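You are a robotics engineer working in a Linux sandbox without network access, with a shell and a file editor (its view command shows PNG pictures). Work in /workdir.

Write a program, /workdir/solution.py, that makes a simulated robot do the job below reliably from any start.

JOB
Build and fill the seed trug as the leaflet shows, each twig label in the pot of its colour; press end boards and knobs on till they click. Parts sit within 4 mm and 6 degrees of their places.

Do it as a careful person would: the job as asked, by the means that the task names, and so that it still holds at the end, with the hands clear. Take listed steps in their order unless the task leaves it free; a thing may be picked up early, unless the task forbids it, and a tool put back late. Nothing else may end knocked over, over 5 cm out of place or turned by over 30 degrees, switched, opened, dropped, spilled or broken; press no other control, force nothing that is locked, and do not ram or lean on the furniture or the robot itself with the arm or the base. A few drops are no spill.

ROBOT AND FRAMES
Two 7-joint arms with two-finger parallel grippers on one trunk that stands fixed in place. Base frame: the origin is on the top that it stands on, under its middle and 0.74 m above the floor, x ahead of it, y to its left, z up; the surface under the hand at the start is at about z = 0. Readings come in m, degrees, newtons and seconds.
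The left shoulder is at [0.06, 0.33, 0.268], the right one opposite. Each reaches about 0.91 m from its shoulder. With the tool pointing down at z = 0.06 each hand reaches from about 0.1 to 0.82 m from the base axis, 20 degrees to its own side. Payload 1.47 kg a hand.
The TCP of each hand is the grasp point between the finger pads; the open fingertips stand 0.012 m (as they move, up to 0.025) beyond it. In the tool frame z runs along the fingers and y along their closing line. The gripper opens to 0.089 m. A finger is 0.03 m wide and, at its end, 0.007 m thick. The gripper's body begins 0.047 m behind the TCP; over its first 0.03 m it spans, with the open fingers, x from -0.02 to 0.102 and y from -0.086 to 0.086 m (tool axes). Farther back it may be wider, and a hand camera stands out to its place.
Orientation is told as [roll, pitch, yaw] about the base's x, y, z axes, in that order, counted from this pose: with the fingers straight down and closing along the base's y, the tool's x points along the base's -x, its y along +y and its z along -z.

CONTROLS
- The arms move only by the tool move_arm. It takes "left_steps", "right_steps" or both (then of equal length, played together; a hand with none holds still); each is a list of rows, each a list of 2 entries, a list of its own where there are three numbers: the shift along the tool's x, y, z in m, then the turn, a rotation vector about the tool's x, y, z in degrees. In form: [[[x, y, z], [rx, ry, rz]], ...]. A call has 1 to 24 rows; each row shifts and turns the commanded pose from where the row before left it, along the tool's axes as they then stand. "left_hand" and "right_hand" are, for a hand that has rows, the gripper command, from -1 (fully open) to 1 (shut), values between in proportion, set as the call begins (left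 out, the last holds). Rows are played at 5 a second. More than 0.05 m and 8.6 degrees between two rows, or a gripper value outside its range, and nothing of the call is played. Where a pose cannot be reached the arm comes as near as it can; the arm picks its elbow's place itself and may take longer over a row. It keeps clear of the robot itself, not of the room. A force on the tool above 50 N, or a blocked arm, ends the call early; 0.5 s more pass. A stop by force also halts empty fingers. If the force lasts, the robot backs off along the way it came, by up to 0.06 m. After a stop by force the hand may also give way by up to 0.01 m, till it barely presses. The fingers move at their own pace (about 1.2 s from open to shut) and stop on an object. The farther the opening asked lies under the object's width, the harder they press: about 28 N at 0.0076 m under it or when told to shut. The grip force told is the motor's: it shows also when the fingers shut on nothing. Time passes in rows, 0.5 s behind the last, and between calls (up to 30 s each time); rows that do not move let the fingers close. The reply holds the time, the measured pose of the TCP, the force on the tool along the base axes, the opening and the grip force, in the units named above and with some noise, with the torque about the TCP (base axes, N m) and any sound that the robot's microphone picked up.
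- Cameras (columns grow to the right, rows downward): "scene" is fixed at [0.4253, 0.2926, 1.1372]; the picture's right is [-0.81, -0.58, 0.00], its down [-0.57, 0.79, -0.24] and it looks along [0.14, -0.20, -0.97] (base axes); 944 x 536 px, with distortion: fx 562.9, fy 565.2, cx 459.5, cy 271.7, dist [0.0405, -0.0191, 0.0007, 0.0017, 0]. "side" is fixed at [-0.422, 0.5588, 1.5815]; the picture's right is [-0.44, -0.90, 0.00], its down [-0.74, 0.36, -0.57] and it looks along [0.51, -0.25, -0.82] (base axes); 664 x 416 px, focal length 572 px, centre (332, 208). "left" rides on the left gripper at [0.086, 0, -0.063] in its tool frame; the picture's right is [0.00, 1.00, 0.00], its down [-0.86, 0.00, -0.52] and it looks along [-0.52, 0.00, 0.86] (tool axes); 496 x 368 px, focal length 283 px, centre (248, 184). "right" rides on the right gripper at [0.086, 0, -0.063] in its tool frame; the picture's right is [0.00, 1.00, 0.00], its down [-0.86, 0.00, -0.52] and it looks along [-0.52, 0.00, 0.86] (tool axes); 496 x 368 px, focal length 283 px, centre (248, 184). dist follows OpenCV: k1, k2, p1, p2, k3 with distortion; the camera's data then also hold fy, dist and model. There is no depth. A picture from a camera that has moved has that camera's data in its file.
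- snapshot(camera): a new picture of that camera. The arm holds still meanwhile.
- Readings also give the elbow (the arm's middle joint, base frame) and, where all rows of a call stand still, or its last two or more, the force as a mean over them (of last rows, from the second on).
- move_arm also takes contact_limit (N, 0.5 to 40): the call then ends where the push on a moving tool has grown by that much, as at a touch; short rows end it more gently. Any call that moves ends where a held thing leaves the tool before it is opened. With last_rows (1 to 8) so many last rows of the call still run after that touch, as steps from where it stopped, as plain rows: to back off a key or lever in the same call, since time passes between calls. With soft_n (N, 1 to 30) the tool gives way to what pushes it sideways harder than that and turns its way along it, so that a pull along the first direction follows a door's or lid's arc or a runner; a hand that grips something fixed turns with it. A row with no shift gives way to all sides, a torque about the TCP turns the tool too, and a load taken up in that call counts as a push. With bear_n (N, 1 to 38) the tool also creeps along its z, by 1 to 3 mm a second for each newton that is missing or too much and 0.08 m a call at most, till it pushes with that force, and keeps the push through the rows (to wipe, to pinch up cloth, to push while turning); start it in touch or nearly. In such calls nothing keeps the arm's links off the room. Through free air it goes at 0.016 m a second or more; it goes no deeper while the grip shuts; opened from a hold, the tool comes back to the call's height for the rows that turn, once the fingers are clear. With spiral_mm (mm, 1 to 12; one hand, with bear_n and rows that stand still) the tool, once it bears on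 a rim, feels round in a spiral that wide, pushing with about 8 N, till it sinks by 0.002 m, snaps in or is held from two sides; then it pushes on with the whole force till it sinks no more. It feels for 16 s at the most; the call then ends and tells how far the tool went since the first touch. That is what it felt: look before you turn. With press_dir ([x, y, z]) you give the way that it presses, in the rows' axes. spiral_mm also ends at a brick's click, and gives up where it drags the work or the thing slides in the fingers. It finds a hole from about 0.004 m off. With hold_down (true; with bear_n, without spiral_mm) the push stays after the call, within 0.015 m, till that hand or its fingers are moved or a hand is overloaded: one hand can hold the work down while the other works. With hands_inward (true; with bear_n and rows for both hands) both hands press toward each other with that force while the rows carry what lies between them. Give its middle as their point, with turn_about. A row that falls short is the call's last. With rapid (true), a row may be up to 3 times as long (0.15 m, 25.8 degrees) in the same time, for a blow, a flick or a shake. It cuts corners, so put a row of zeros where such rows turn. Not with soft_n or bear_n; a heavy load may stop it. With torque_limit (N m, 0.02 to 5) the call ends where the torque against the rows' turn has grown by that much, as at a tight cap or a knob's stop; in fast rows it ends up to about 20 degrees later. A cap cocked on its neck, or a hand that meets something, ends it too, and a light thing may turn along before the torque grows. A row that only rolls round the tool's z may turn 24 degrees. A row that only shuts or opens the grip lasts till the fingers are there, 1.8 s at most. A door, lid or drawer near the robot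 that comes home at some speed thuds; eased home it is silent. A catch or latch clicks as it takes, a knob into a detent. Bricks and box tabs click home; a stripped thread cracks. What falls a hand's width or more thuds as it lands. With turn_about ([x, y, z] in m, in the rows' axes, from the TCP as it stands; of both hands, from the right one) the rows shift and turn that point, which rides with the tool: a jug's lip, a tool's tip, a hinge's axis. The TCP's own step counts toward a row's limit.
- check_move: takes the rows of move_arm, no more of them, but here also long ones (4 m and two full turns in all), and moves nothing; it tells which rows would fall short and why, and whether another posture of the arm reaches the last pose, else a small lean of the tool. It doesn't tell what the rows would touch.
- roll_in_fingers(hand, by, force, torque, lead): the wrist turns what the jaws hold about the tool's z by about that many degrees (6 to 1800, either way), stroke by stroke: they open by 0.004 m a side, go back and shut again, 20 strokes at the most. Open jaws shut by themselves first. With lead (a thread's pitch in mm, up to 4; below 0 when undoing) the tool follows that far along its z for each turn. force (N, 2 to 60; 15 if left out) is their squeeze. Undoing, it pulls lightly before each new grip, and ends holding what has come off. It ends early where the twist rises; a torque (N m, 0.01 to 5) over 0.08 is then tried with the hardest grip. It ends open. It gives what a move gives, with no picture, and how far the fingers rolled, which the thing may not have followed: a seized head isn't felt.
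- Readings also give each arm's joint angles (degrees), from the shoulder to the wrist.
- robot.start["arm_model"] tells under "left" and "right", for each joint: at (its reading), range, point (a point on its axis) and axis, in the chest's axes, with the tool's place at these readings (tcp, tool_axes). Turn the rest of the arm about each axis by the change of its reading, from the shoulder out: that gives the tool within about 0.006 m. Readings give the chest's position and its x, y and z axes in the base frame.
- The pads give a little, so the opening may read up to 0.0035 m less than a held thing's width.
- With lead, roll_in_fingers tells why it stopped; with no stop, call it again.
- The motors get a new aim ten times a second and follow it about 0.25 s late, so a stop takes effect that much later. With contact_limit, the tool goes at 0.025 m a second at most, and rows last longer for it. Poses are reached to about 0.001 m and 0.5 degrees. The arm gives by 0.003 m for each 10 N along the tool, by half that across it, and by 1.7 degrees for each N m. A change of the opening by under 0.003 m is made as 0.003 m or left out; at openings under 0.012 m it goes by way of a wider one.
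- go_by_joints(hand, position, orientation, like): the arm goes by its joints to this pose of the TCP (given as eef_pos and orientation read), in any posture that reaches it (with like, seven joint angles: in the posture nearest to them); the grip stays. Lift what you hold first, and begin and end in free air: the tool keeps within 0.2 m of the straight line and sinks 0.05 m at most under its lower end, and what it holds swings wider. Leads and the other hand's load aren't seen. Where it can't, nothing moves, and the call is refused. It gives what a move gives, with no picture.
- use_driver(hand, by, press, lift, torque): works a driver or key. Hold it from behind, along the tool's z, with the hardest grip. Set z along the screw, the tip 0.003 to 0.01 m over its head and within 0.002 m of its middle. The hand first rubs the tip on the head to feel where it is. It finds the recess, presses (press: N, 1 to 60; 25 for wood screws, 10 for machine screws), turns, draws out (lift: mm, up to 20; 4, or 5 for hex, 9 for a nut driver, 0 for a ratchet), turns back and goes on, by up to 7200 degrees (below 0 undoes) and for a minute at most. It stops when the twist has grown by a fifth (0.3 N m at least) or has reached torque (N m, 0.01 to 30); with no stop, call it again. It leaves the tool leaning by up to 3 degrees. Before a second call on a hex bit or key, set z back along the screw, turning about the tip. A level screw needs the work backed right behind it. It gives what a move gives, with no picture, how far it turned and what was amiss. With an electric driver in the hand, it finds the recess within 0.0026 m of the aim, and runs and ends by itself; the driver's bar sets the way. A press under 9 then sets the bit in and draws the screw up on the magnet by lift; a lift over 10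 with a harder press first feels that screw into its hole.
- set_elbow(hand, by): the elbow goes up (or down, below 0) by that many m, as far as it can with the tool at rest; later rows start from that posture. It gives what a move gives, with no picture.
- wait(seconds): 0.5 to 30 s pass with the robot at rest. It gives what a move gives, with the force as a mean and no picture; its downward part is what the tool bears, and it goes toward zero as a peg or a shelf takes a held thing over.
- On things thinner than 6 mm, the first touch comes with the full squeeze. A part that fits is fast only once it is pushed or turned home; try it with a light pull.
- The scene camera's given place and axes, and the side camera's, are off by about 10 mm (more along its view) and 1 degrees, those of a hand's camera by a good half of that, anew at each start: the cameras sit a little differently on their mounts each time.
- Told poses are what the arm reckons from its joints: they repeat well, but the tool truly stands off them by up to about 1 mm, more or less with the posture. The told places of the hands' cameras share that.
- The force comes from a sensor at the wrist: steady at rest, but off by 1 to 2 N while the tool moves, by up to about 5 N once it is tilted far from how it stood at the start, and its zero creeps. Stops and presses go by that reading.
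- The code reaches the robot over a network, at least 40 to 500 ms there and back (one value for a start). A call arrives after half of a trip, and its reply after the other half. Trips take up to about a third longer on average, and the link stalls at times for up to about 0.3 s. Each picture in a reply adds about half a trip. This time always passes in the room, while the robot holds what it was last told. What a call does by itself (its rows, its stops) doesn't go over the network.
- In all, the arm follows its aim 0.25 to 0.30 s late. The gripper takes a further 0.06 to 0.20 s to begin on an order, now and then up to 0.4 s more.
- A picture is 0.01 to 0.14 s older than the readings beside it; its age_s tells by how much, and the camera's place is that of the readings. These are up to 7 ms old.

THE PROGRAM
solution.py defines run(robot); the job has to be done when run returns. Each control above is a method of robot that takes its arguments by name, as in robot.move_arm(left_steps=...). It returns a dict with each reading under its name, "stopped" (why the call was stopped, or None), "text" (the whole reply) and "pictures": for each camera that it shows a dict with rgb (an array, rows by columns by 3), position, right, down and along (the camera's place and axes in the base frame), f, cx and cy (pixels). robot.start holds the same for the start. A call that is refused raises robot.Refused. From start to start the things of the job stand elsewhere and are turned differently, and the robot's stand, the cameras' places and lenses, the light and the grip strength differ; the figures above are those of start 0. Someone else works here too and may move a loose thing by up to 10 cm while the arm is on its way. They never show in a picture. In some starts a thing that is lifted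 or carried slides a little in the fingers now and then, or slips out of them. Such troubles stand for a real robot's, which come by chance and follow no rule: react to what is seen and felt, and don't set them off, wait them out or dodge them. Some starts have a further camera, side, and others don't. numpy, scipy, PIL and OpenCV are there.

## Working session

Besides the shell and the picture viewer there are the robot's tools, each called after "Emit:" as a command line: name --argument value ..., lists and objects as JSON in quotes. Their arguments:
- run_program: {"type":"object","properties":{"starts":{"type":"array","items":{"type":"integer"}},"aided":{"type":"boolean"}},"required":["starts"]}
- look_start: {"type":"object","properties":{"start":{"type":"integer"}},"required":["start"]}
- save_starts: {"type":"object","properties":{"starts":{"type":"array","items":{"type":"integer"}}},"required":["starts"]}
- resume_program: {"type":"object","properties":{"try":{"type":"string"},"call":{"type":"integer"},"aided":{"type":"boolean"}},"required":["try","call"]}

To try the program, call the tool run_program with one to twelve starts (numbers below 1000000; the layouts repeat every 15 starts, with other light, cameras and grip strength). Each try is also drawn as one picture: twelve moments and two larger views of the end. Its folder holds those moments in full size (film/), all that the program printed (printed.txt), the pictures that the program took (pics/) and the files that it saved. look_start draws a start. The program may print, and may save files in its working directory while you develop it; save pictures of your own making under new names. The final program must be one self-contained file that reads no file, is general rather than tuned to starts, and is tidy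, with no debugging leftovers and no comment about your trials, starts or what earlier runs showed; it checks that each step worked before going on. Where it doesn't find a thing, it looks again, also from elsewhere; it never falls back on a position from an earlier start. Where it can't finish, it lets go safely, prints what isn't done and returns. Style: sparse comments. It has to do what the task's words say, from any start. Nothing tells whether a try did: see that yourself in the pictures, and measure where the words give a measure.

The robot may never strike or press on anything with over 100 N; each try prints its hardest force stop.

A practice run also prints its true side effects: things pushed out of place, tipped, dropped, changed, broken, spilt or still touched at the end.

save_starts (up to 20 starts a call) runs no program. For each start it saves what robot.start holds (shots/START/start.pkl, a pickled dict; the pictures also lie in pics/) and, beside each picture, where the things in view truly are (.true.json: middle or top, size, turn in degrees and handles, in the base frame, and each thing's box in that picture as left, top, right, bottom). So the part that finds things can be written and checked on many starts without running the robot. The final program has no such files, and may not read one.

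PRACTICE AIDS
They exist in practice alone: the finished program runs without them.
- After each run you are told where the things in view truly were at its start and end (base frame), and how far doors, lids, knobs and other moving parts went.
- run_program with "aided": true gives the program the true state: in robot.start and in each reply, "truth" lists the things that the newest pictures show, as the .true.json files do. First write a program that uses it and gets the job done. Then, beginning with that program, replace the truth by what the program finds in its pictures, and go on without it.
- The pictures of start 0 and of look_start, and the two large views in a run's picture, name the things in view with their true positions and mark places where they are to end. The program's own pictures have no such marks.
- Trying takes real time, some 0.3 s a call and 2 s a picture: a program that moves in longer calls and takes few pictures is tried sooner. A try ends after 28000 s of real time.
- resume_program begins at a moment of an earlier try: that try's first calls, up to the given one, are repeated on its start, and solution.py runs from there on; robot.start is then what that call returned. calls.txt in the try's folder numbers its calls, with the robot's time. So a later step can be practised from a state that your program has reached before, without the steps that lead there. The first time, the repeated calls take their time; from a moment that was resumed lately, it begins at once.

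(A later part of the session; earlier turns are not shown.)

```bash
cd /workdir; cat src/50_hand.py
```

```text
# ---------------------------------------------------------------- moving

STILL = [[0.0, 0.0, 0.0], [0.0, 0.0, 0.0]]
ROW_SHIFT, ROW_TURN = 0.04, 8.0
SLIDING = np.array([1, 0, 1, 0, 1, 0])
LEVERS = np.array([1.0, 1.0, 0.7, 0.8, 0.4, 0.5, 0.25])


class Barred(Trouble):
    """An arm cannot get to where it was sent."""


def eased(rows):
    """Fractions along a stretch that would take this many rows at full speed, with a soft start and end."""
    steps = np.arange(int(np.ceil(rows + 1.2)))
    speed = np.minimum(1, (np.minimum(steps, steps[::-1]) + 0.6) / 1.8)
    return np.cumsum(speed) / speed.sum()


def straight(start, goal, step):
    way = untwist(inverse(start) @ goal)
    rows = max(apart(start, goal) / step, angle_between(start, goal) / ROW_TURN * ROW_SHIFT / 2 / step)
    return [start @ twist(way * part) for part in eased(rows)]


def gaps_at(boxes, poses, obstacles, most):
    """For each pose, the gap between the boxes there and the obstacles."""
    return boxes.at(poses).gaps(obstacles, most).reshape(-1, len(boxes)).min(1)


def room(boxes, poses, obstacles, most=0.05):
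    """The same, with the table as a further obstacle."""
    return np.minimum(gaps_at(boxes, poses, obstacles, most), boxes.at(poses).bottom().reshape(-1, len(boxes)).min(1))


class Hand:
    """One arm with its gripper and camera."""

    def __init__(self, bench, name):
        self.bench, self.name, self.camera = bench, name, Camera()
        self.arm = Arm(bench.state["arm_model"][name], bench.state["chest position"])
        self.held, self.grasp, self.grip, self.held_width = None, None, None, 0.0
        self.way_out, self.failed = None, []
        side = np.sign(self.arm.shoulder[1])
        self.parked = np.array([self.arm.sign * side * 75.0, -25, 0, 111, 0, 94, 0])

    def reading(self, key):
        return np.array(self.bench.state[f"{self.name}_{key}"], float)

    @property
    def other(self):
        return next(hand for hand in self.bench.hands if hand is not self)

    @property
    def pose(self):
        pose = shift(*self.reading("eef_pos"))
        pose[:3, :3] = Rotation.from_euler("xyz", self.reading("orientation"), degrees=True).as_matrix()
        return pose @ FINGERS_DOWN

    @property
    def joints(self):
        return self.reading("joint angles")

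    @property
    def opening(self):
        return float(self.reading("grip_width"))

    def body(self, joints=None):
        pose = self.pose if joints is None else self.arm.tool(joints)
        links = self.arm.links(self.joints if joints is None else joints)
        return join([*links, self.arm.column, hand_boxes(self.opening).at(pose)])

    def body_to_stay(self):
        """Its body where it stands if it holds something, else where it would wait."""
        return self.body(None if self.held else self.parked)

    def tool_boxes(self):
        boxes = hand_boxes(self.opening)
        if self.held:
            sunk = inverse(self.pose) @ raised(self.held.pose, -0.02)
            boxes += self.held.shape.boxes.at([self.grip, sunk])
        return boxes

    def take(self, thing, grasp):
        thing.rest_on(None)
        self.held, self.grasp, self.held_width = thing, grasp, self.opening
        self.grip = inverse(self.pose) @ thing.pose @ grasp.entry @ inverse(grasp.pose)
        self.square_grip()

    def grasp_as_held(self):
        grasp = copy.copy(self.grasp)
        grasp.pose = inverse(self.grip)
        return grasp

    def square_grip(self):
        """The flat pads leave a part only a slide along them and a turn about their closing line."""
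        self.grip = twist(untwist(self.grip @ self.grasp.pose) * SLIDING) @ inverse(self.grasp.pose)
        self.held.move(self.pose @ self.grip)

    def oddness(self, poses):
        """How many samples of its outline have to speak for each of these poses of the held part, to be believed."""
        pads = self.pose @ shift(z=0.012)
        changes = poses @ inverse(self.pose @ self.grip) @ pads - pads
        aside, drop = np.linalg.norm(changes[:, :2, 3], axis=1), abs(changes[:, 2, 3])
        return 800 * aside + 150 * drop + 25 * np.linalg.norm(changes[:, :3, 0], axis=1)

    def likely_slides(self, views, samples):
        """The poses to which the held part may have slid in the fingers that fit the views best."""
        pads = self.pose @ shift(z=0.012)
        down = unit(-UP @ pads[:3, :3] * [1, 0, 1])
        moves = np.array([[*(down * drop + np.cross(down, [0, aside, 0])), 0, np.radians(angle), 0]
                          for drop in np.arange(-0.009, 0.042, 0.0015) for aside in (0, -0.003, 0.003, -0.007, 0.007)
                          for angle in (0, -3, 3, -6, 6, -10, 10, *range(-45, -10, 5), *range(15, 50, 5))])
        poses = pads @ twist(moves) @ inverse(pads) @ self.pose @ self.grip
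        masks = {view: view.free_of(view.body) for view in views}
        scores = samples * outline_scores(masks, self.held.whole(), poses, 400) - self.oddness(poses)
        chosen = []
        for k in np.argsort(-scores)[:200]:
            if all(abs((moves[k] - moves[other]) / GRIPPED).max() > 0.9 for other in chosen):
                chosen.append(k)
        return poses[chosen[:3]]

    def sight_load(self, views):
        """Measures in the views how the part sits in the fingers."""
        thing, things = self.held, self.bench.things

        def fitted(pose):
            thing.move(pose)
            fit(views, {thing: GRIPPED}, things, (6, 4, 2.5, 1.5), axes={thing: self.pose})
            return thing.pose, *support(views, [thing], things)

        self.square_grip()
        tries = [fitted(thing.pose)]
        samples = max(tries[0][2], 15)
        if tries[0][1] < 0.9:
            tries += [fitted(pose) for pose in self.likely_slides(views, samples)]
        poses, shares, _ = map(np.array, zip(*tries))
        thing.move(poses[np.argmax(samples * shares - self.oddness(poses))])
        self.grip = inverse(self.pose) @ thing.pose

    def call(self, method, **arguments):
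        try:
            self.bench.state = getattr(self.bench.robot, method)(**arguments)
        except self.bench.robot.Refused as refusal:
            raise Barred(f"the {self.name} arm refused a move: {refusal}") from None
        self.bench.clicks += "snap" in self.bench.state["text"]
        for hand in self.bench.hands:
            hand.mind_load(hand is self and "left the tool" in (self.bench.state["stopped"] or ""))
        return self.bench.state["stopped"]

    def mind_load(self, gone):
        if self.held:
            self.held.move(self.pose @ self.grip)
            if gone or self.opening < self.held_width - 0.004:
                thing, self.held = self.held, None
                self.bench.lose(thing)
                raise Trouble(f"the {thing} slipped out of the {self.name} hand")

    def play(self, rows, opening=None, **options):
        if opening is not None:
            options[f"{self.name}_hand"] = float(np.clip(1 - 2 * opening / FULL_OPENING, -1, 1))
        return self.call("move_arm", **{f"{self.name}_steps": rows}, **options)

    def rows_through(self, poses):
        steps = [untwist(inverse(a) @ b) for a, b in zip([self.pose, *poses], poses)]
        return [[step[:3].tolist(), np.degrees(step[3:]).tolist()] for step in steps]

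    def follow(self, poses, **options):
        """Leads the tool through the poses; returns why it stopped early, if it did."""
        for part in np.array_split(poses, -(-len(poses) // 22)):
            stopped = self.play(self.rows_through(part) + [STILL] * 2, **options)
            if stopped:
                return stopped
        return None

    def glide(self, goal, step=0.015, **options):
        return self.follow(straight(self.pose, goal, step), **options)

    def is_at(self, goal, within=0.003):
        return apart(self.pose, goal) < within and angle_between(self.pose, goal) < within * 600

    def arrive(self, goal, within=0.002):
        """Takes up what is left of the way to the goal."""
        for _ in range(2):
            if self.is_at(goal, within) or not self.is_at(goal, 0.025) or self.glide(goal, contact_limit=4):
                break
        if not self.is_at(goal):
            raise Barred(f"the {self.name} arm fell short")

    def bear(self, force, spiral=0):
        """Presses straight down with this force, giving way sideways or else feeling round in a spiral."""
        self.play([STILL] * 8, bear_n=force, press_dir=(-UP @ self.pose[:3, :3]).tolist(),
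                  **({"spiral_mm": spiral} if spiral else {"soft_n": 1.5}))

    def set_opening(self, opening):
        if abs(opening - self.opening) > 0.002:
            self.play([STILL], opening)

    def arm_room(self, postures, obstacles, most=0.05):
        count = len(postures)
        gaps = [np.minimum(link.gaps(obstacles, most), link.bottom()).reshape(count, -1).min(1)
                for link in self.arm.links(postures)[1:]]
        return np.min(gaps, 0)

    def robot_room(self, postures, tool, other):
        """The gap between this arm with its tool and the rest of the robot, at each posture."""
        own = gaps_at(tool, self.arm.tool(postures), MAST + other + self.arm.column, 0.06)
        return np.minimum(own, self.arm_room(postures, MAST + other, 0.06) + 0.01)

    def lifted(self, near):
        """Postures above this one, drawn in or out where the arm's reach asks for it, and back along the tool."""
        pose = self.arm.tool(near)[0]
        outward = unit((pose[:3, 3] - self.arm.shoulder) * [1, 1, 0])
        pulls = (0, -0.03, -0.07, -0.12, -0.2, -0.3, 0.05, 0.12)
        postures = [near]
        for height in (0.04, 0.09, 0.16, 0.24, 0.34):
            joints, fine = self.arm.solve([shift(*(outward * pull + UP * height)) @ pose for pull in pulls])
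            fine &= abs(joints[:, 6] - near[6]) < 90
            postures += list(joints[fine][:1])
        joints, fine = self.arm.solve([pose @ shift(z=-back) for back in (0.08, 0.16)])
        return postures + list(joints[fine & (abs(joints[:, 6] - near[6]) < 90) & (lean_of(pose) < 165)])

    def between(self, start, goal):
        """Postures close together on the joints' direct way."""
        poses = self.arm.tool(np.linspace(start, goal, 7))
        pace = max(apart(a, b) + angle_between(a, b) / 400 for a, b in zip(poses, poses[1:]))
        return np.linspace(start, goal, 3 + int(6 * pace / 0.02))

    def ways(self, start, goal):
        """Lists of postures to go by, from the most direct to ever wider detours."""
        ups, downs = self.lifted(start), self.lifted(goal)
        pairs = [(ups[i], downs[j]) for i, j in sorted(itertools.product(range(len(ups)), range(len(downs))), key=sum)]
        yield from pairs
        for up, down in pairs:
            yield up, *[np.r_[end[0], self.parked[1:6], end[6]] for end in (up, down)], down

    def explore(self, start, goal, clear):
        """Grows a tree of random moves from either end till the two meet; returns the way, or None."""
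        def grow(tree, toward):
            path = min(tree, key=lambda path: np.linalg.norm((path[-1] - toward) * LEVERS))
            postures = self.between(path[-1], toward)
            count = np.logical_and.accumulate(clear(postures)).sum()
            if count == len(postures) or count > 3:
                tree.append(path + [toward if count == len(postures) else postures[count * 2 // 3]])
                return tree[-1]
            return path

        trees = [[start]], [[goal]]
        for turn_of in range(500):
            own, other = trees[turn_of % 2], trees[1 - turn_of % 2]
            toward = own[CHANCE.integers(len(own))][-1] + CHANCE.normal(size=7) * CHANCE.choice([3, 8, 20]) / LEVERS
            toward[2] *= 0.2
            joints, fine = self.arm.solve(self.arm.tool(toward))
            if fine[0] and abs(joints[0] - toward).max() < 60:
                path = grow(own, joints[0])
                back = grow(other, path[-1])
                if back[-1] is path[-1]:
                    return (path + back[-2::-1])[::-1 if turn_of % 2 else 1]
        return None

    def route(self, goal, thorough):
        """Postures to go by on a free way to the goal posture, or None."""
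        start = self.joints
        tool, obstacles, other = self.tool_boxes(), self.bench.obstacles(self.held), self.other.body()
        ends = self.arm.tool([start, goal])

        def gaps(postures):
            poses = self.arm.tool(postures)
            return np.array([room(tool, poses, Boxes(), 1.0), room(tool, poses, obstacles),
                             self.arm_room(postures, obstacles), self.robot_room(postures, tool, other)])

        at_ends, verdicts = gaps(np.array([start, goal])), {}

        def clear(postures, berth=self.bench.berth):
            """The gaps asked for grow from what there is at either end."""
            poses = self.arm.tool(postures)
            away = (np.linalg.norm(poses[:, None, :3, 3] - ends[:, :3, 3], axis=2)
                    + 0.06 * np.linalg.norm(poses[:, None, :3, :3] - ends[:, :3, :3], axis=(2, 3)))
            grown = at_ends[:, None] - 0.003 + np.multiply.outer([0.3, 0.15, 0.07, 0.07], (away - 0.04).clip(0))
            return (gaps(postures) > np.minimum(grown.min(2), [[0.07], [berth], [berth], [0.025]])).all(0)

        def free(a, b, berth=self.bench.berth):
            key = (a.tobytes(), b.tobytes(), berth)
            if key not in verdicts:
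                verdicts[key] = clear(self.between(a, b), berth).all()
            return verdicts[key]

        for berth, tries in ((0.045, 20), (self.bench.berth, None)):
            for way in itertools.islice(self.ways(start, goal), tries):
                legs = list(zip([start, *way], [*way, goal]))
                if all(free(*leg, berth) for leg in (legs[0], legs[-1], *legs[1:-1])):
                    return [*way, goal]
        path = self.explore(start, goal, clear) if thorough else None
        if not path:
            return None
        way = [0]
        while way[-1] < len(path) - 1:
            here = way[-1]
            way.append(next((k for k in range(len(path) - 1, here + 1, -1) if free(path[here], path[k])), here + 1))
        return [path[k] for k in way[1:]]

    def repose(self, joints):
        """Goes to a posture by the joints, which keeps the elbow up."""
        pose = self.arm.tool(joints)[0] @ inverse(FINGERS_DOWN)
        return self.call("go_by_joints", hand=self.name, position=pose[:3, 3].tolist(), like=joints.tolist(),
                         orientation=Rotation.from_matrix(pose[:3, :3]).as_euler("xyz", degrees=True).tolist())

    def swing(self, goal):
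        """Takes the joints' direct way to a posture, in stretches that are nearly straight."""
        postures = self.between(self.joints, goal)
        poses = self.arm.tool(postures)
        points = poses[:, :3, 3]
        bulge = np.linalg.norm(np.cross(points - points[0], unit(points[-1] - points[0])), axis=1).max()
        if bulge > 0.13 or points[:, 2].min() < points[[0, -1], 2].min() - 0.03:
            self.swing(postures.mean(0))
            self.swing(goal)
        elif abs(goal - self.joints).max() > 12 or not self.is_at(poses[-1]):
            try:
                stopped = self.repose(goal)
            except Barred:
                stopped = self.follow(poses[1:])
            if stopped:
                raise Trouble(f"the {self.name} arm was stopped on its way: {stopped}")

    def go(self, joints, make_room=True, thorough=True):
        """Goes to a posture by a free way; the other arm makes room if it has to."""
        self.withdraw()
        other = self.other
        movable = make_room and not other.held and not other.is_parked()
        blocked = movable and self.robot_room(joints[None], self.tool_boxes(), other.body())[0] < 0.02
        way = None if blocked else self.route(joints, thorough and not movable)
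        if way is None and movable:
            try:
                other.go(other.parked, False)
            except Barred:
                self.go(self.parked, False)
                other.go(other.parked, False)
            way = self.route(joints, thorough)
        if way is None:
            raise Barred(f"no free way for the {self.name} arm")
        for posture in way:
            self.swing(posture)

    def travel(self, goal, thorough=True):
        joints, fine = self.arm.solve(goal)
        if not fine[0]:
            raise Barred(f"out of the {self.name} arm's reach")
        self.go(joints[0], thorough=thorough)
        self.arrive(goal)

    def dislike(self, joints):
        """A cost for postures like those that did not work out."""
        return 6.0 * sum(ramp(abs(joints - failed).max(), 30, 0) for failed in self.failed)

    def approach(self, stand):
        """Goes to above a stand, and notes the height at which the hand is in the clear there."""
        try:
            self.travel(stand.above)
        except Barred:
            self.failed.append(stand.joints)
            raise
        self.way_out = stand.above[2, 3]

    def withdraw(self):
        """Rises straight out of the spot where the hand has worked."""
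        rise = 0.0 if self.way_out is None else self.way_out - self.pose[2, 3]
        if rise > 0.003 and self.glide(raised(self.pose, rise), 0.01):
            raise Trouble(f"the {self.name} hand is caught")
        self.way_out = None

    def is_parked(self):
        return self.is_at(self.arm.tool(self.parked)[0], 0.02)

    def park(self):
        if not self.is_parked():
            self.go(self.parked)
```

```bash
cd /workdir; cat src/60_bench.py src/70_grips.py
```

```text
# ---------------------------------------------------------------- knowing where things are

NEEDED = {FLOOR: 1, LEAFLET: 1, PLATE: 1, END_RACK: 1, SLAT_RACK: 1, HANDLE: 1, HOLDER: 1, POT: 6, KNOB: 2}
TALL = {LEAFLET: 265, END_RACK: 155, HOLDER: 95}


def nearest_turn(pose, shape, like):
    """Of the poses at which the shape looks the same, the one turned least from `like`."""
    rest = pose[:3, :3].T @ like[:3, :3]
    yaw = np.degrees(np.arctan2(rest[1, 0] - rest[0, 1], rest[0, 0] + rest[1, 1]))
    return pose @ turn("z", shape.repeat * round(yaw / shape.repeat) if shape.repeat else yaw)


def camera_poses(target, distances, heights):
    """Tool poses from all round that have the target a little above the middle of the hand camera's picture."""
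    return np.array([flat(*target, bearing) @ turn("y", 270 - height) @ turn("z", roll)
                     @ shift(z=-distance) @ turn("x", -9) @ inverse(LENS)
                     for bearing in range(0, 360, 15) for height in heights for roll in (90, -90)
                     for distance in distances])


class Bench:
    """The table with all that is on it, the cameras and the hands."""

    def __init__(self, robot):
        self.robot, self.state = robot, robot.start
        self.hands = [Hand(self, name) for name in HANDS]
        self.scene = Camera()
        self.things, self.lost = [], []
        self.berth, self.clicks = 0.045, 0

    def all_of(self, shape):
        return [thing for thing in self.things if thing.shape is shape]

    def taken(self, *but):
        return join([thing.boxes() for thing in self.things if thing not in but])

    def obstacles(self, *but):
        """The room that things take, and all the room that one not yet found might take."""
        heights = [TALL.get(shape, 50) for shape in self.missing() + [thing.shape for thing in self.lost]]
        return self.taken(*but) + (block(*np.ravel(TABLE) / MM, 0, max(heights)) if heights else Boxes())

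    def body(self):
        return join([MAST, *[hand.body() for hand in self.hands]])

    def picture(self, hand=None):
        name = hand.name if hand else "scene"
        picture = self.robot.snapshot(camera=name)["pictures"][name]
        if not hand:
            return View(picture, self.scene, self.body().grown(0.01))
        return View(picture, hand.camera, join([MAST, hand.arm.column, hand.other.body(),
                                                finger_boxes(hand.opening).at(hand.pose)]).grown(1.2 * MM))

    def viewpoints(self, hand, points, distances, heights, merit, others, but):
        """Tool poses from which the hand's camera sees the points, as (merit, hand, pose), the best first."""
        poses = camera_poses((points.min(0) + points.max(0)) / 2, distances, heights)
        poses = np.concatenate([poses, [hand.pose]])
        joints, fine = hand.arm.solve(poses)
        tool, obstacles = hand.tool_boxes(), self.obstacles(hand.held)
        fine &= joints[:, 3] > 45
        fine[fine] = room(tool, poses[fine], obstacles) >= self.berth
        poses, joints = poses[fine], joints[fine]
        if not len(poses):
            return []
        elbow_room = hand.robot_room(joints, tool, others)
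        fine = (hand.arm_room(joints, obstacles) >= self.berth) & (elbow_room > 0.035)
        lenses = poses @ LENS
        seen = (points - lenses[:, None, :3, 3]) @ lenses[:, :3, :3]
        across, down = seen[..., 0] / seen[..., 2], seen[..., 1] / seen[..., 2]
        framed = (seen[..., 2] > 0.05) & (abs(across) < 0.8) & (down > -0.58) & (down < 0.55)
        framed &= (down < 0.12) | (abs(across) < 0.33)
        worth = framed * (0.2 / np.maximum(seen[..., 2], 0.15)) ** 0.5
        way = abs(joints - hand.joints).max(1)
        bonus = merit(lenses) * (1 - way / 1200) * np.where(way < 25, 1.1, 1.0) * (0.7 + 5 * elbow_room)
        hiding = solids([thing for thing in self.things if thing not in but]) + others + MAST
        likely = [k for k in np.argsort(-worth.mean(1) * bonus) if fine[k]][:150]
        scores = {k: (worth[k] * ~hiding.hide(lenses[k, :3, 3], points)).mean() * bonus[k] for k in likely}
        chosen = []
        for k in sorted(scores, key=lambda k: -scores[k]):
            if scores[k] > 0.02 and all(abs(joints[k] - joints[other]).max() > 35 for other in chosen):
                chosen.append(k)
        return [(scores[k], hand, poses[k]) for k in chosen[:5]]

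    def go_to_look(self, viewpoints):
        """Brings a hand to the best of the viewpoints that it can get to; returns that hand, or None."""
        viewpoints = sorted(viewpoints, key=lambda viewpoint: -viewpoint[0])
        for k, (_, hand, pose) in enumerate(viewpoints + viewpoints[:2]):
            with contextlib.suppress(Barred):
                hand.withdraw()
                hand.set_opening(FULL_OPENING)
                hand.travel(pose, thorough=k >= len(viewpoints))
                return hand
        return None

    def look_at(self, points, distances=(0.24, 0.32, 0.42), heights=(45, 60, 75), merit=lambda lenses: 1.0,
                hands=None, but=()):
        """A picture of the points by the free hand that sees them best."""
        hand = self.go_to_look([
            viewpoint for hand in hands or self.hands if not hand.held
            for viewpoint in self.viewpoints(hand, points, distances, heights, merit, hand.other.body_to_stay(), but)])
        if not hand:
            raise Barred("no place to look from")
        return self.picture(hand)

    def sweep(self, order):
        """Pictures of one patch of the table after another, from above and then from lower down."""
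        patch = grid((-0.12, 0.13), (-0.12, 0.13), 0.04) + 0.02 * UP
        for heights in ((65, 80, 90), (40, 55)):
            for points in sorted((centre + patch for centre in grid((0.15, 0.9), (-0.25, 0.26), 0.24)), key=order):
                with contextlib.suppress(Barred):
                    yield self.look_at(points, (0.3, 0.38, 0.48), heights)

    def place_by_sight(self, thing, views, slack=RESTING):
        """Fits a thing and its load to the views: True if they bear it out, False if not, None if it hardly shows."""
        before = thing.pose
        if support(views, thing.with_load(), self.things)[1] < 12:
            return None
        fit(views, {thing: slack}, self.things, (6, 4, 2.5, 1.5))
        if support(views, thing.with_load(), self.things)[0] > 0.5:
            return True
        thing.move(before)
        return False

    def find_again(self, thing, views, near=True):
        """Searches the views for a thing that no longer stands where it did."""
        before = thing.pose
        covered = self.taken(*thing.with_load())
        rest = turn("z", -yaw_of(before)) @ shift(*-before[:2, 3]) @ before
        for view in views:
            pose, score = view.find(thing.whole(), rest, covered, before[:3, 3] if near else None)
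            if score > 0.5:
                thing.move(nearest_turn(pose, thing.shape, before))
                if self.place_by_sight(thing, views):
                    return True
                thing.move(before)
        return False

    def notice(self, views):
        """Brings what is believed up to date with the views; returns the things that they bear out."""
        seen = []
        for thing in self.things:
            if not thing.carrier and all(hand.held is not thing for hand in self.hands):
                before, distance = thing.pose, min(apart(view.pose, thing.pose) for view in views)
                there = self.place_by_sight(thing, views, NUDGED)
                if there or (there is False and self.find_again(thing, views)):
                    seen += thing.with_load()
                    if distance > thing.seen_from + 0.05 and apart(before, thing.pose) < 0.005:
                        thing.move(before)
                    else:
                        thing.seen_from = distance
        for thing in seen:
            if thing.shape in PAINTED:
                thing.tints += [tint for view in views for tint in view.tint(thing, solids(self.things, thing))]
        return seen

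    def take_stock(self, view, shapes=NEEDED):
        """Adds the things that are still missing and show in the view."""
        for shape in shapes:
            while shape in self.missing():
                rest = shift(z=PLATE_STAND if shape is PLATE else 0)
                thing = Thing(shape, rest)
                for part, place in STOCK.get(shape, []):
                    Thing(part, place, thing)
                pose, score = view.find(thing.whole(), rest, self.taken().grown(2 * MM))
                if score < (0.72 if shape.radius < 0.05 or shape is HANDLE else 0.5):
                    break
                thing.move(pose)
                self.things += thing.with_load()

    def missing(self):
        return [shape for shape, count in NEEDED.items() if len(self.all_of(shape)) < count]

    def forget(self, thing):
        self.things = [other for other in self.things if other not in thing.with_load()]

    def lose(self, thing):
        thing.rest_on(None)
        self.forget(thing)
        self.lost.append(thing)

    def free_seats(self, shape):
        return [(rack, seat) for rack in self.things for part, seat in STOCK.get(rack.shape, [])
                if part is shape and all(apart(rack.pose @ seat, thing.pose) > 0.015 for thing in rack.load)]

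    def spot(self, thing, view, around, seats):
        """The likeliest poses for a lost thing in the view, as (score, pose, carrier)."""
        shape, covered = thing.whole(), self.taken()
        found = [(*view.find(shape, rest, covered, around)[::-1], None) for rest in RESTS.get(thing.shape, [np.eye(4)])]
        mask = view.free_of(view.body)
        for carrier, seat in self.free_seats(thing.shape) + seats:
            hits, count = view.outline(shape, (carrier.pose @ seat)[None], mask, 400)
            found.append((hits[0] / (count[0] + 1) + 0.2, carrier.pose @ seat, carrier))
        return sorted((one for one in found if one[0] > 0.45), key=lambda one: -one[0])

    def bears_out(self, thing, view):
        """Takes a second picture from another side; True if both show the thing about where it is believed to be."""
        def aside(lenses):
            return 0.3 + ramp(unit(lenses[:, :3, 3] - heart) @ unit(view.eye - heart), 0.97, 0.75)

        heart = apply(thing.pose, thing.shape.heart)
        fit([view], {thing: RESTING}, self.things, (6, 4, 2.5))
        if support([view], thing.with_load(), self.things)[0] < 0.45:
            return False
        views = [view, self.look_at(outline_points(thing), (0.2, 0.26, 0.34), merit=aside, but=thing.with_load())]
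        fit(views, {thing: SETTLED}, self.things, (8, 6, 4, 2.5, 1.5))
        return all(support([one], thing.with_load(), self.things)[0] > 0.5 for one in views)

    def locate(self, thing, seats):
        """Searches for a lost thing in every way in which it can lie, first round where it was last."""
        before = thing.pose
        last = apply(before, thing.shape.heart) * [1, 1, 0]

        def looks():
            for heights in ((75, 90), (50, 65)):
                with contextlib.suppress(Barred):
                    patch = last + grid((-0.1, 0.11), (-0.1, 0.11), 0.04) + 0.02 * UP
                    yield self.look_at(patch, (0.26, 0.32, 0.4), heights), last
            for view in self.sweep(lambda points: np.linalg.norm(points.mean(0) - last)):
                yield view, None

        for view, around in looks():
            self.notice([view])
            for _, pose, carrier in self.spot(thing, view, around, seats)[:2]:
                thing.move(nearest_turn(pose, thing.shape, before))
                self.things += thing.with_load()
                self.lost.remove(thing)
                found = False
                try:
                    found = self.bears_out(thing, view)
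                finally:
                    if not found:
                        thing.move(before)
                        self.lose(thing)
                if found:
                    return thing.rest_on(carrier)
        raise Trouble(f"the {thing} was not found")

    def make_sure_of(self, shape):
        """Finds a large thing anew with a hand's camera, first where it is believed to be."""
        guesses = self.all_of(shape)
        for guess in guesses:
            self.forget(guess)

        def looks():
            for guess in guesses:
                front = guess.pose[:3, :3] @ (LEAFLET_FACE[:3, 2] if shape is LEAFLET else UP)
                with contextlib.suppress(Barred):
                    yield self.look_at(outline_points(guess), (0.38, 0.46, 0.54), (45, 60, 75),
                                       lambda lenses: ramp(-lenses[:, :3, 2] @ front, 0.4, 0.9))
            yield from self.sweep(lambda points: abs(points[:, 0].mean() - 0.5))

        for view in looks():
            self.take_stock(view, [shape])
            if self.all_of(shape):
                return
        raise Trouble(f"the {shape.name} was not found")

    def register(self, view, anchor):
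        """Nudges a view whose camera is not yet set right till the anchor shows where it is believed to be."""
        pose, score = view.find(anchor.shape, np.eye(4), Boxes(), anchor.pose[:3, 3], 0.05)
        if score > 0.6:
            change = anchor.pose @ inverse(nearest_turn(pose, anchor.shape, anchor.pose))
            view.nudge = view.nudge @ inverse(view.pose) @ change @ view.pose
        return score > 0.6

    def calibrate(self, overview):
        """Sets the cameras right on their mounts by looking at the floor from several sides."""
        floor = self.all_of(FLOOR)[0]
        views = []
        for hand in self.hands:
            own = []

            def novelty(lenses):
                likeness = [np.einsum("nij,ij->n", lenses[:, :3, :3], view.told[:3, :3]) for view in own]
                return 3.2 - np.max(likeness, 0).clip(0.3) if own else 1.0

            for _ in range(3):
                own.append(self.look_at(outline_points(floor), (0.27, 0.34, 0.42), (50, 65, 80), novelty, [hand], [floor]))
            views += own
        views = [view for view in [*views, overview] if self.register(view, floor)]
        cameras = [hand.camera for hand in self.hands]
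        fit(views, {floor: RESTING * 2}, [floor], (8, 8, 6, 6, 4, 4, 3, 2, 1.5), cameras + [self.scene])
        good = [view for view in views if support([view], [floor], [floor])[0] > 0.55
                and abs(untwist(view.nudge) / POSTURE).max() < 5]
        return views if all(sum(view.camera is camera for view in good) == 3 for camera in cameras) else None

    def adjust(self, views):
        """Refines the cameras' mounts and all places together."""
        fit(views, {thing: RESTING for thing in self.things if not thing.carrier}, self.things, (6, 6, 4, 3, 2, 1.5),
            [hand.camera for hand in self.hands] + [self.scene])

    def survey(self):
        """Finds every part, first in the scene camera's picture and then with the hands' cameras."""
        for hand in self.hands:
            hand.glide(raised(hand.pose, max(0.4 - hand.pose[2, 3], 0.01)), 0.03)
            hand.repose(hand.parked)
        overview = self.picture()
        self.take_stock(overview)
        self.make_sure_of(LEAFLET)
        for attempt in range(3):
            if attempt or not self.all_of(FLOOR):
                self.make_sure_of(FLOOR)
            views = self.calibrate(overview)
            if views:
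                break
            for hand in self.hands:
                hand.park()
            overview = self.picture()
        else:
            raise Trouble("the cameras could not be set right on the floor")
        self.things = self.all_of(FLOOR) + self.all_of(LEAFLET)
        for view in reversed(views):
            self.take_stock(view)
        self.adjust(views)
        self.berth = 0.02
        seen = [thing for view in views[:-1] for thing in self.notice([view])]

        def well_seen(points):
            hiding = solids(self.things)
            return np.any([view.frames(points, 15) & ~(hiding + view.body).hide(view.eye, points) for view in views], 0)

        sweep = self.sweep(lambda points: well_seen(points).mean())
        for _ in range(50):
            unseen = [thing for thing in self.things if thing not in seen or (thing.shape in PAINTED and not thing.tints)]
            if unseen:
                thing = unseen[0].carrier or unseen[0]
                view = self.look_at(outline_points(*thing.with_load()), but=thing.with_load())
                seen += self.notice([view])
                if thing not in seen:
                    self.forget(thing)
            elif self.missing():
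                view = next(sweep, None)
                if not view:
                    break
                seen += self.notice([view])
            else:
                self.adjust(views)
                return self.name_colours()
            self.take_stock(view)
            views.append(view)
        raise Trouble("not found: " + ", ".join(shape.name for shape in self.missing()))

    def name_colours(self):
        for shape in PAINTED:
            things = self.all_of(shape)
            tints = [np.average([t[1:] for t in thing.tints], 0, [t[0] for t in thing.tints]) for thing in things]
            misses = np.linalg.norm(np.array(tints)[:, None] - list(PAINTS.values()), axis=2)
            for k, paint in zip(*linear_sum_assignment(misses ** 2)):
                things[k].colour = list(PAINTS)[paint]


def outline_points(*things):
    return np.concatenate([apply(thing.pose, thing.shape.edges["point"][:90 // len(things)]) for thing in things])


# ---------------------------------------------------------------- choosing a grip

HEIGHTS = np.array([0, 0.008, 0.02, 0.035, 0.05, 0.07, 0.095, 0.125, 0.16, 0.2, 0.25])
TILTS = (0, 10, -10, 20, -20, 30, -30, 40, -40, 50, -50, 60, -60)


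class Grasp:
    """A way to hold a part: the tool's pose in the part's frame, and the openings (given in mm) round it.

    With a lean the tool comes a little askew, and the part rights itself between the pads as they shut.
    """

    def __init__(self, point, pad, width, tilt, cost=0.0, yaw=0.0, spare=16.0, lean=0.0):
        self.width, self.wide, self.loose = width * MM, (width + spare) * MM, (width + 9) * MM
        tips = flat(*np.multiply(point, MM), yaw) @ FINGERS_DOWN @ turn("y", tilt) @ shift(z=pad * MM)
        back = shift(z=-tip_reach(self.width))
        self.pose = tips @ back
        self.entry = raised(tips, (self.wide / 2 + 0.002) * abs(np.sin(np.radians(lean)))) @ turn("x", lean) @ back
        self.cost = cost + abs(tilt) / 20 + abs(lean) / 2


def off_table(height, pad, tilt):
    return max(height, 1.8 + pad * np.cos(np.radians(tilt)) + 15.3 * abs(np.sin(np.radians(tilt))))


PLATE_WEBS = ((0, 0, 0, 29, 0), (66, 0, 0, 29, 1.5), (-66, 0, 0, 29, 1.5),
              *[(x, y, 90, 25, 1.5) for x in (33, -33) for y in (35, -35)])
PLATE_DIPS = (*[(tilt, z, 0) for tilt in (0, 8, 15, 20) for z in (-4, -1.5)], (30, 0.4, 5.5), (40, 2.6, 9.3),
              (0, 1, 0), (10, 3.6, 0), (20, 6.1, 5), (30, 8.6, 7))
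GRASPS = {
    END: [Grasp((0, 0, z), 10, 10, tilt, (z - 87) / 20) for z in (87, 93, 99) for tilt in TILTS[:9]],
    SLAT: [Grasp((x, 0, 34 - pad), pad, 8, tilt, abs(x) / 30 + (9 - pad) / 2)
           for x in range(-96, 97, 12) for pad in (9, 5) for tilt in TILTS[:9] if not tilt or not x % 24],
    PLATE: [Grasp(apply(flat(x, y, z, yaw), (-lead * side, 0, 0)), 0, width, tilt * side, cost + (z + 4) / 3, yaw, 34)
            for x, y, yaw, width, cost in PLATE_WEBS for tilt, z, lead in PLATE_DIPS for side in {1, -1 if tilt else 1}],
    HANDLE: [Grasp((x, 0, off_table(0, 5, tilt)), 5, 22, tilt, abs(x) / 30, spare=20 - abs(lean) * 0.7, lean=lean)
             for x in (0, 25, -25, 50, -50, 75, -75, 95, -95) for tilt in TILTS[:9]
             for lean in (0, 7, -7, 11, -11, 15, -15) if abs(tilt) < 15 or not lean],
    POT: [Grasp((0, 0, 43), 6, 46.5, tilt) for tilt in TILTS],
    LABEL: [Grasp((0, 0, 78), 9, 9, tilt, spare=15) for tilt in TILTS],
    KNOB: [Grasp((0, 0, off_table(10, 6, tilt)), 6, 19.5, tilt, spare=20) for tilt in TILTS],
}
PUSHES = {shape: [Grasp((0, 0, top), 0, 0, tilt, spare=0) for tilt in (0, 7, -7, 14, -14, 21, -21)]
          for shape, top in ((END, 136), (KNOB, 22))}
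GRASPS = {shape: sorted(grasps, key=lambda grasp: grasp.cost) for shape, grasps in GRASPS.items()}
RISE = {END: 0.095, SLAT: 0.07, PLATE: 0.07, HANDLE: 0.05, POT: 0.07, LABEL: 0.07, KNOB: 0.05}


class Stand:
    """A tool pose at which a part is taken or left, with the pose straight above it from which the tool comes."""

    def __init__(self, part, tool, above, joints, cost):
        self.part, self.tool, self.above, self.joints, self.cost = part, tool, above, joints, cost
        self.rise = above[2, 3] - tool[2, 3]


class Access:
    """The stands from which the hands can take a thing at a pose, or leave it there."""

    def __init__(self, thing, pose, obstacles, taking=False):
        self.thing, self.shape, self.obstacles, self.taking = thing, thing.shape, obstacles, taking
        self.poses = np.array([pose @ turn("z", yaw) for yaw in range(0, 360, thing.shape.repeat or 4)])
        self.stands = functools.cache(lambda hand, grasp: list(self.search(hand, grasp)))

    def open_to(self, hands):
        return any(self.stands(hand, grasp) for grasp in GRASPS[self.shape] for hand in hands)

    def search(self, hand, grasp):
        entry, opening = (grasp.entry, grasp.wide) if self.taking else (grasp.pose, grasp.loose)
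        opened, carried = hand_boxes(opening), self.shape.boxes.at(inverse(entry))
        fingers, other = opened + finger_boxes(grasp.width), hand.other.body(hand.other.parked)
        poses = self.poses[room(fingers, self.poses @ entry, Boxes()) > 0.0005]
        poses = poses[gaps_at(fingers, poses @ entry, self.obstacles, 0.002) > 0.0012]
        if len(poses):
            joints, fine = hand.arm.solve(poses @ entry)
            poses = poses[fine & (hand.robot_room(joints, opened, other) > 0.008)]
        for pose in poses[::len(poses) // 20 + 1]:
            column = np.array([raised(pose @ entry, height) for height in HEIGHTS])
            gap = gaps_at(fingers, column, self.obstacles, 0.015)
            joints, fine = hand.arm.solve(column)
            elbow_room = np.minimum(hand.robot_room(joints, opened, other), hand.arm_room(joints, self.obstacles))
            fine &= (gap > 0.0012) & (elbow_room > 0.008) & (abs(joints[:, 6] - joints[0, 6]) < 90)
            clear = np.minimum(gap, room(carried, column, self.obstacles, 0.015)).clip(None, 0.012)
            clear *= (HEIGHTS >= RISE[self.shape]) & np.logical_and.accumulate(fine)
            top = clear.argmax()
            if clear[top] > 0.006:
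                tight = (3 * ramp(gap[:top + 1].min(), 0.007, 0.001) + 2 * ramp(clear[top], 0.012, 0.006)
                         + 3 * ramp(elbow_room[:top + 1].min(), 0.025, 0.008))
                strain = ramp(joints[:top + 1, 3].min(), 60, 25) + 0.5 * ramp(abs(joints[0, 6]), 130, 170)
                yield Stand(pose, column[0], column[top], joints[0], tight + strain + hand.dislike(joints[0]))


class Plan:
    def __init__(self, thing, hand, grasp, take, leave):
        self.thing, self.hand, self.grasp, self.take = thing, hand, grasp, take
        turning = abs(take.joints - leave.joints).max() + abs(take.joints - hand.joints).max()
        self.cost = grasp.cost + take.cost + leave.cost + turning / 400


def cheapest(options):
    return min(filter(None, options), key=lambda option: option.cost, default=None)


def best_plan(hands, source, target):
    """The best hand and grasp to bring a thing from one pose to another, or None."""
    best = None
    for grasp in GRASPS[source.shape]:
        if best and grasp.cost > best.cost - 0.4:
            break
        best = cheapest([best] + [Plan(source.thing, hand, grasp, take, leave) for hand in hands
                                  for take in source.stands(hand, grasp) for leave in target.stands(hand, grasp)])
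    return best
```

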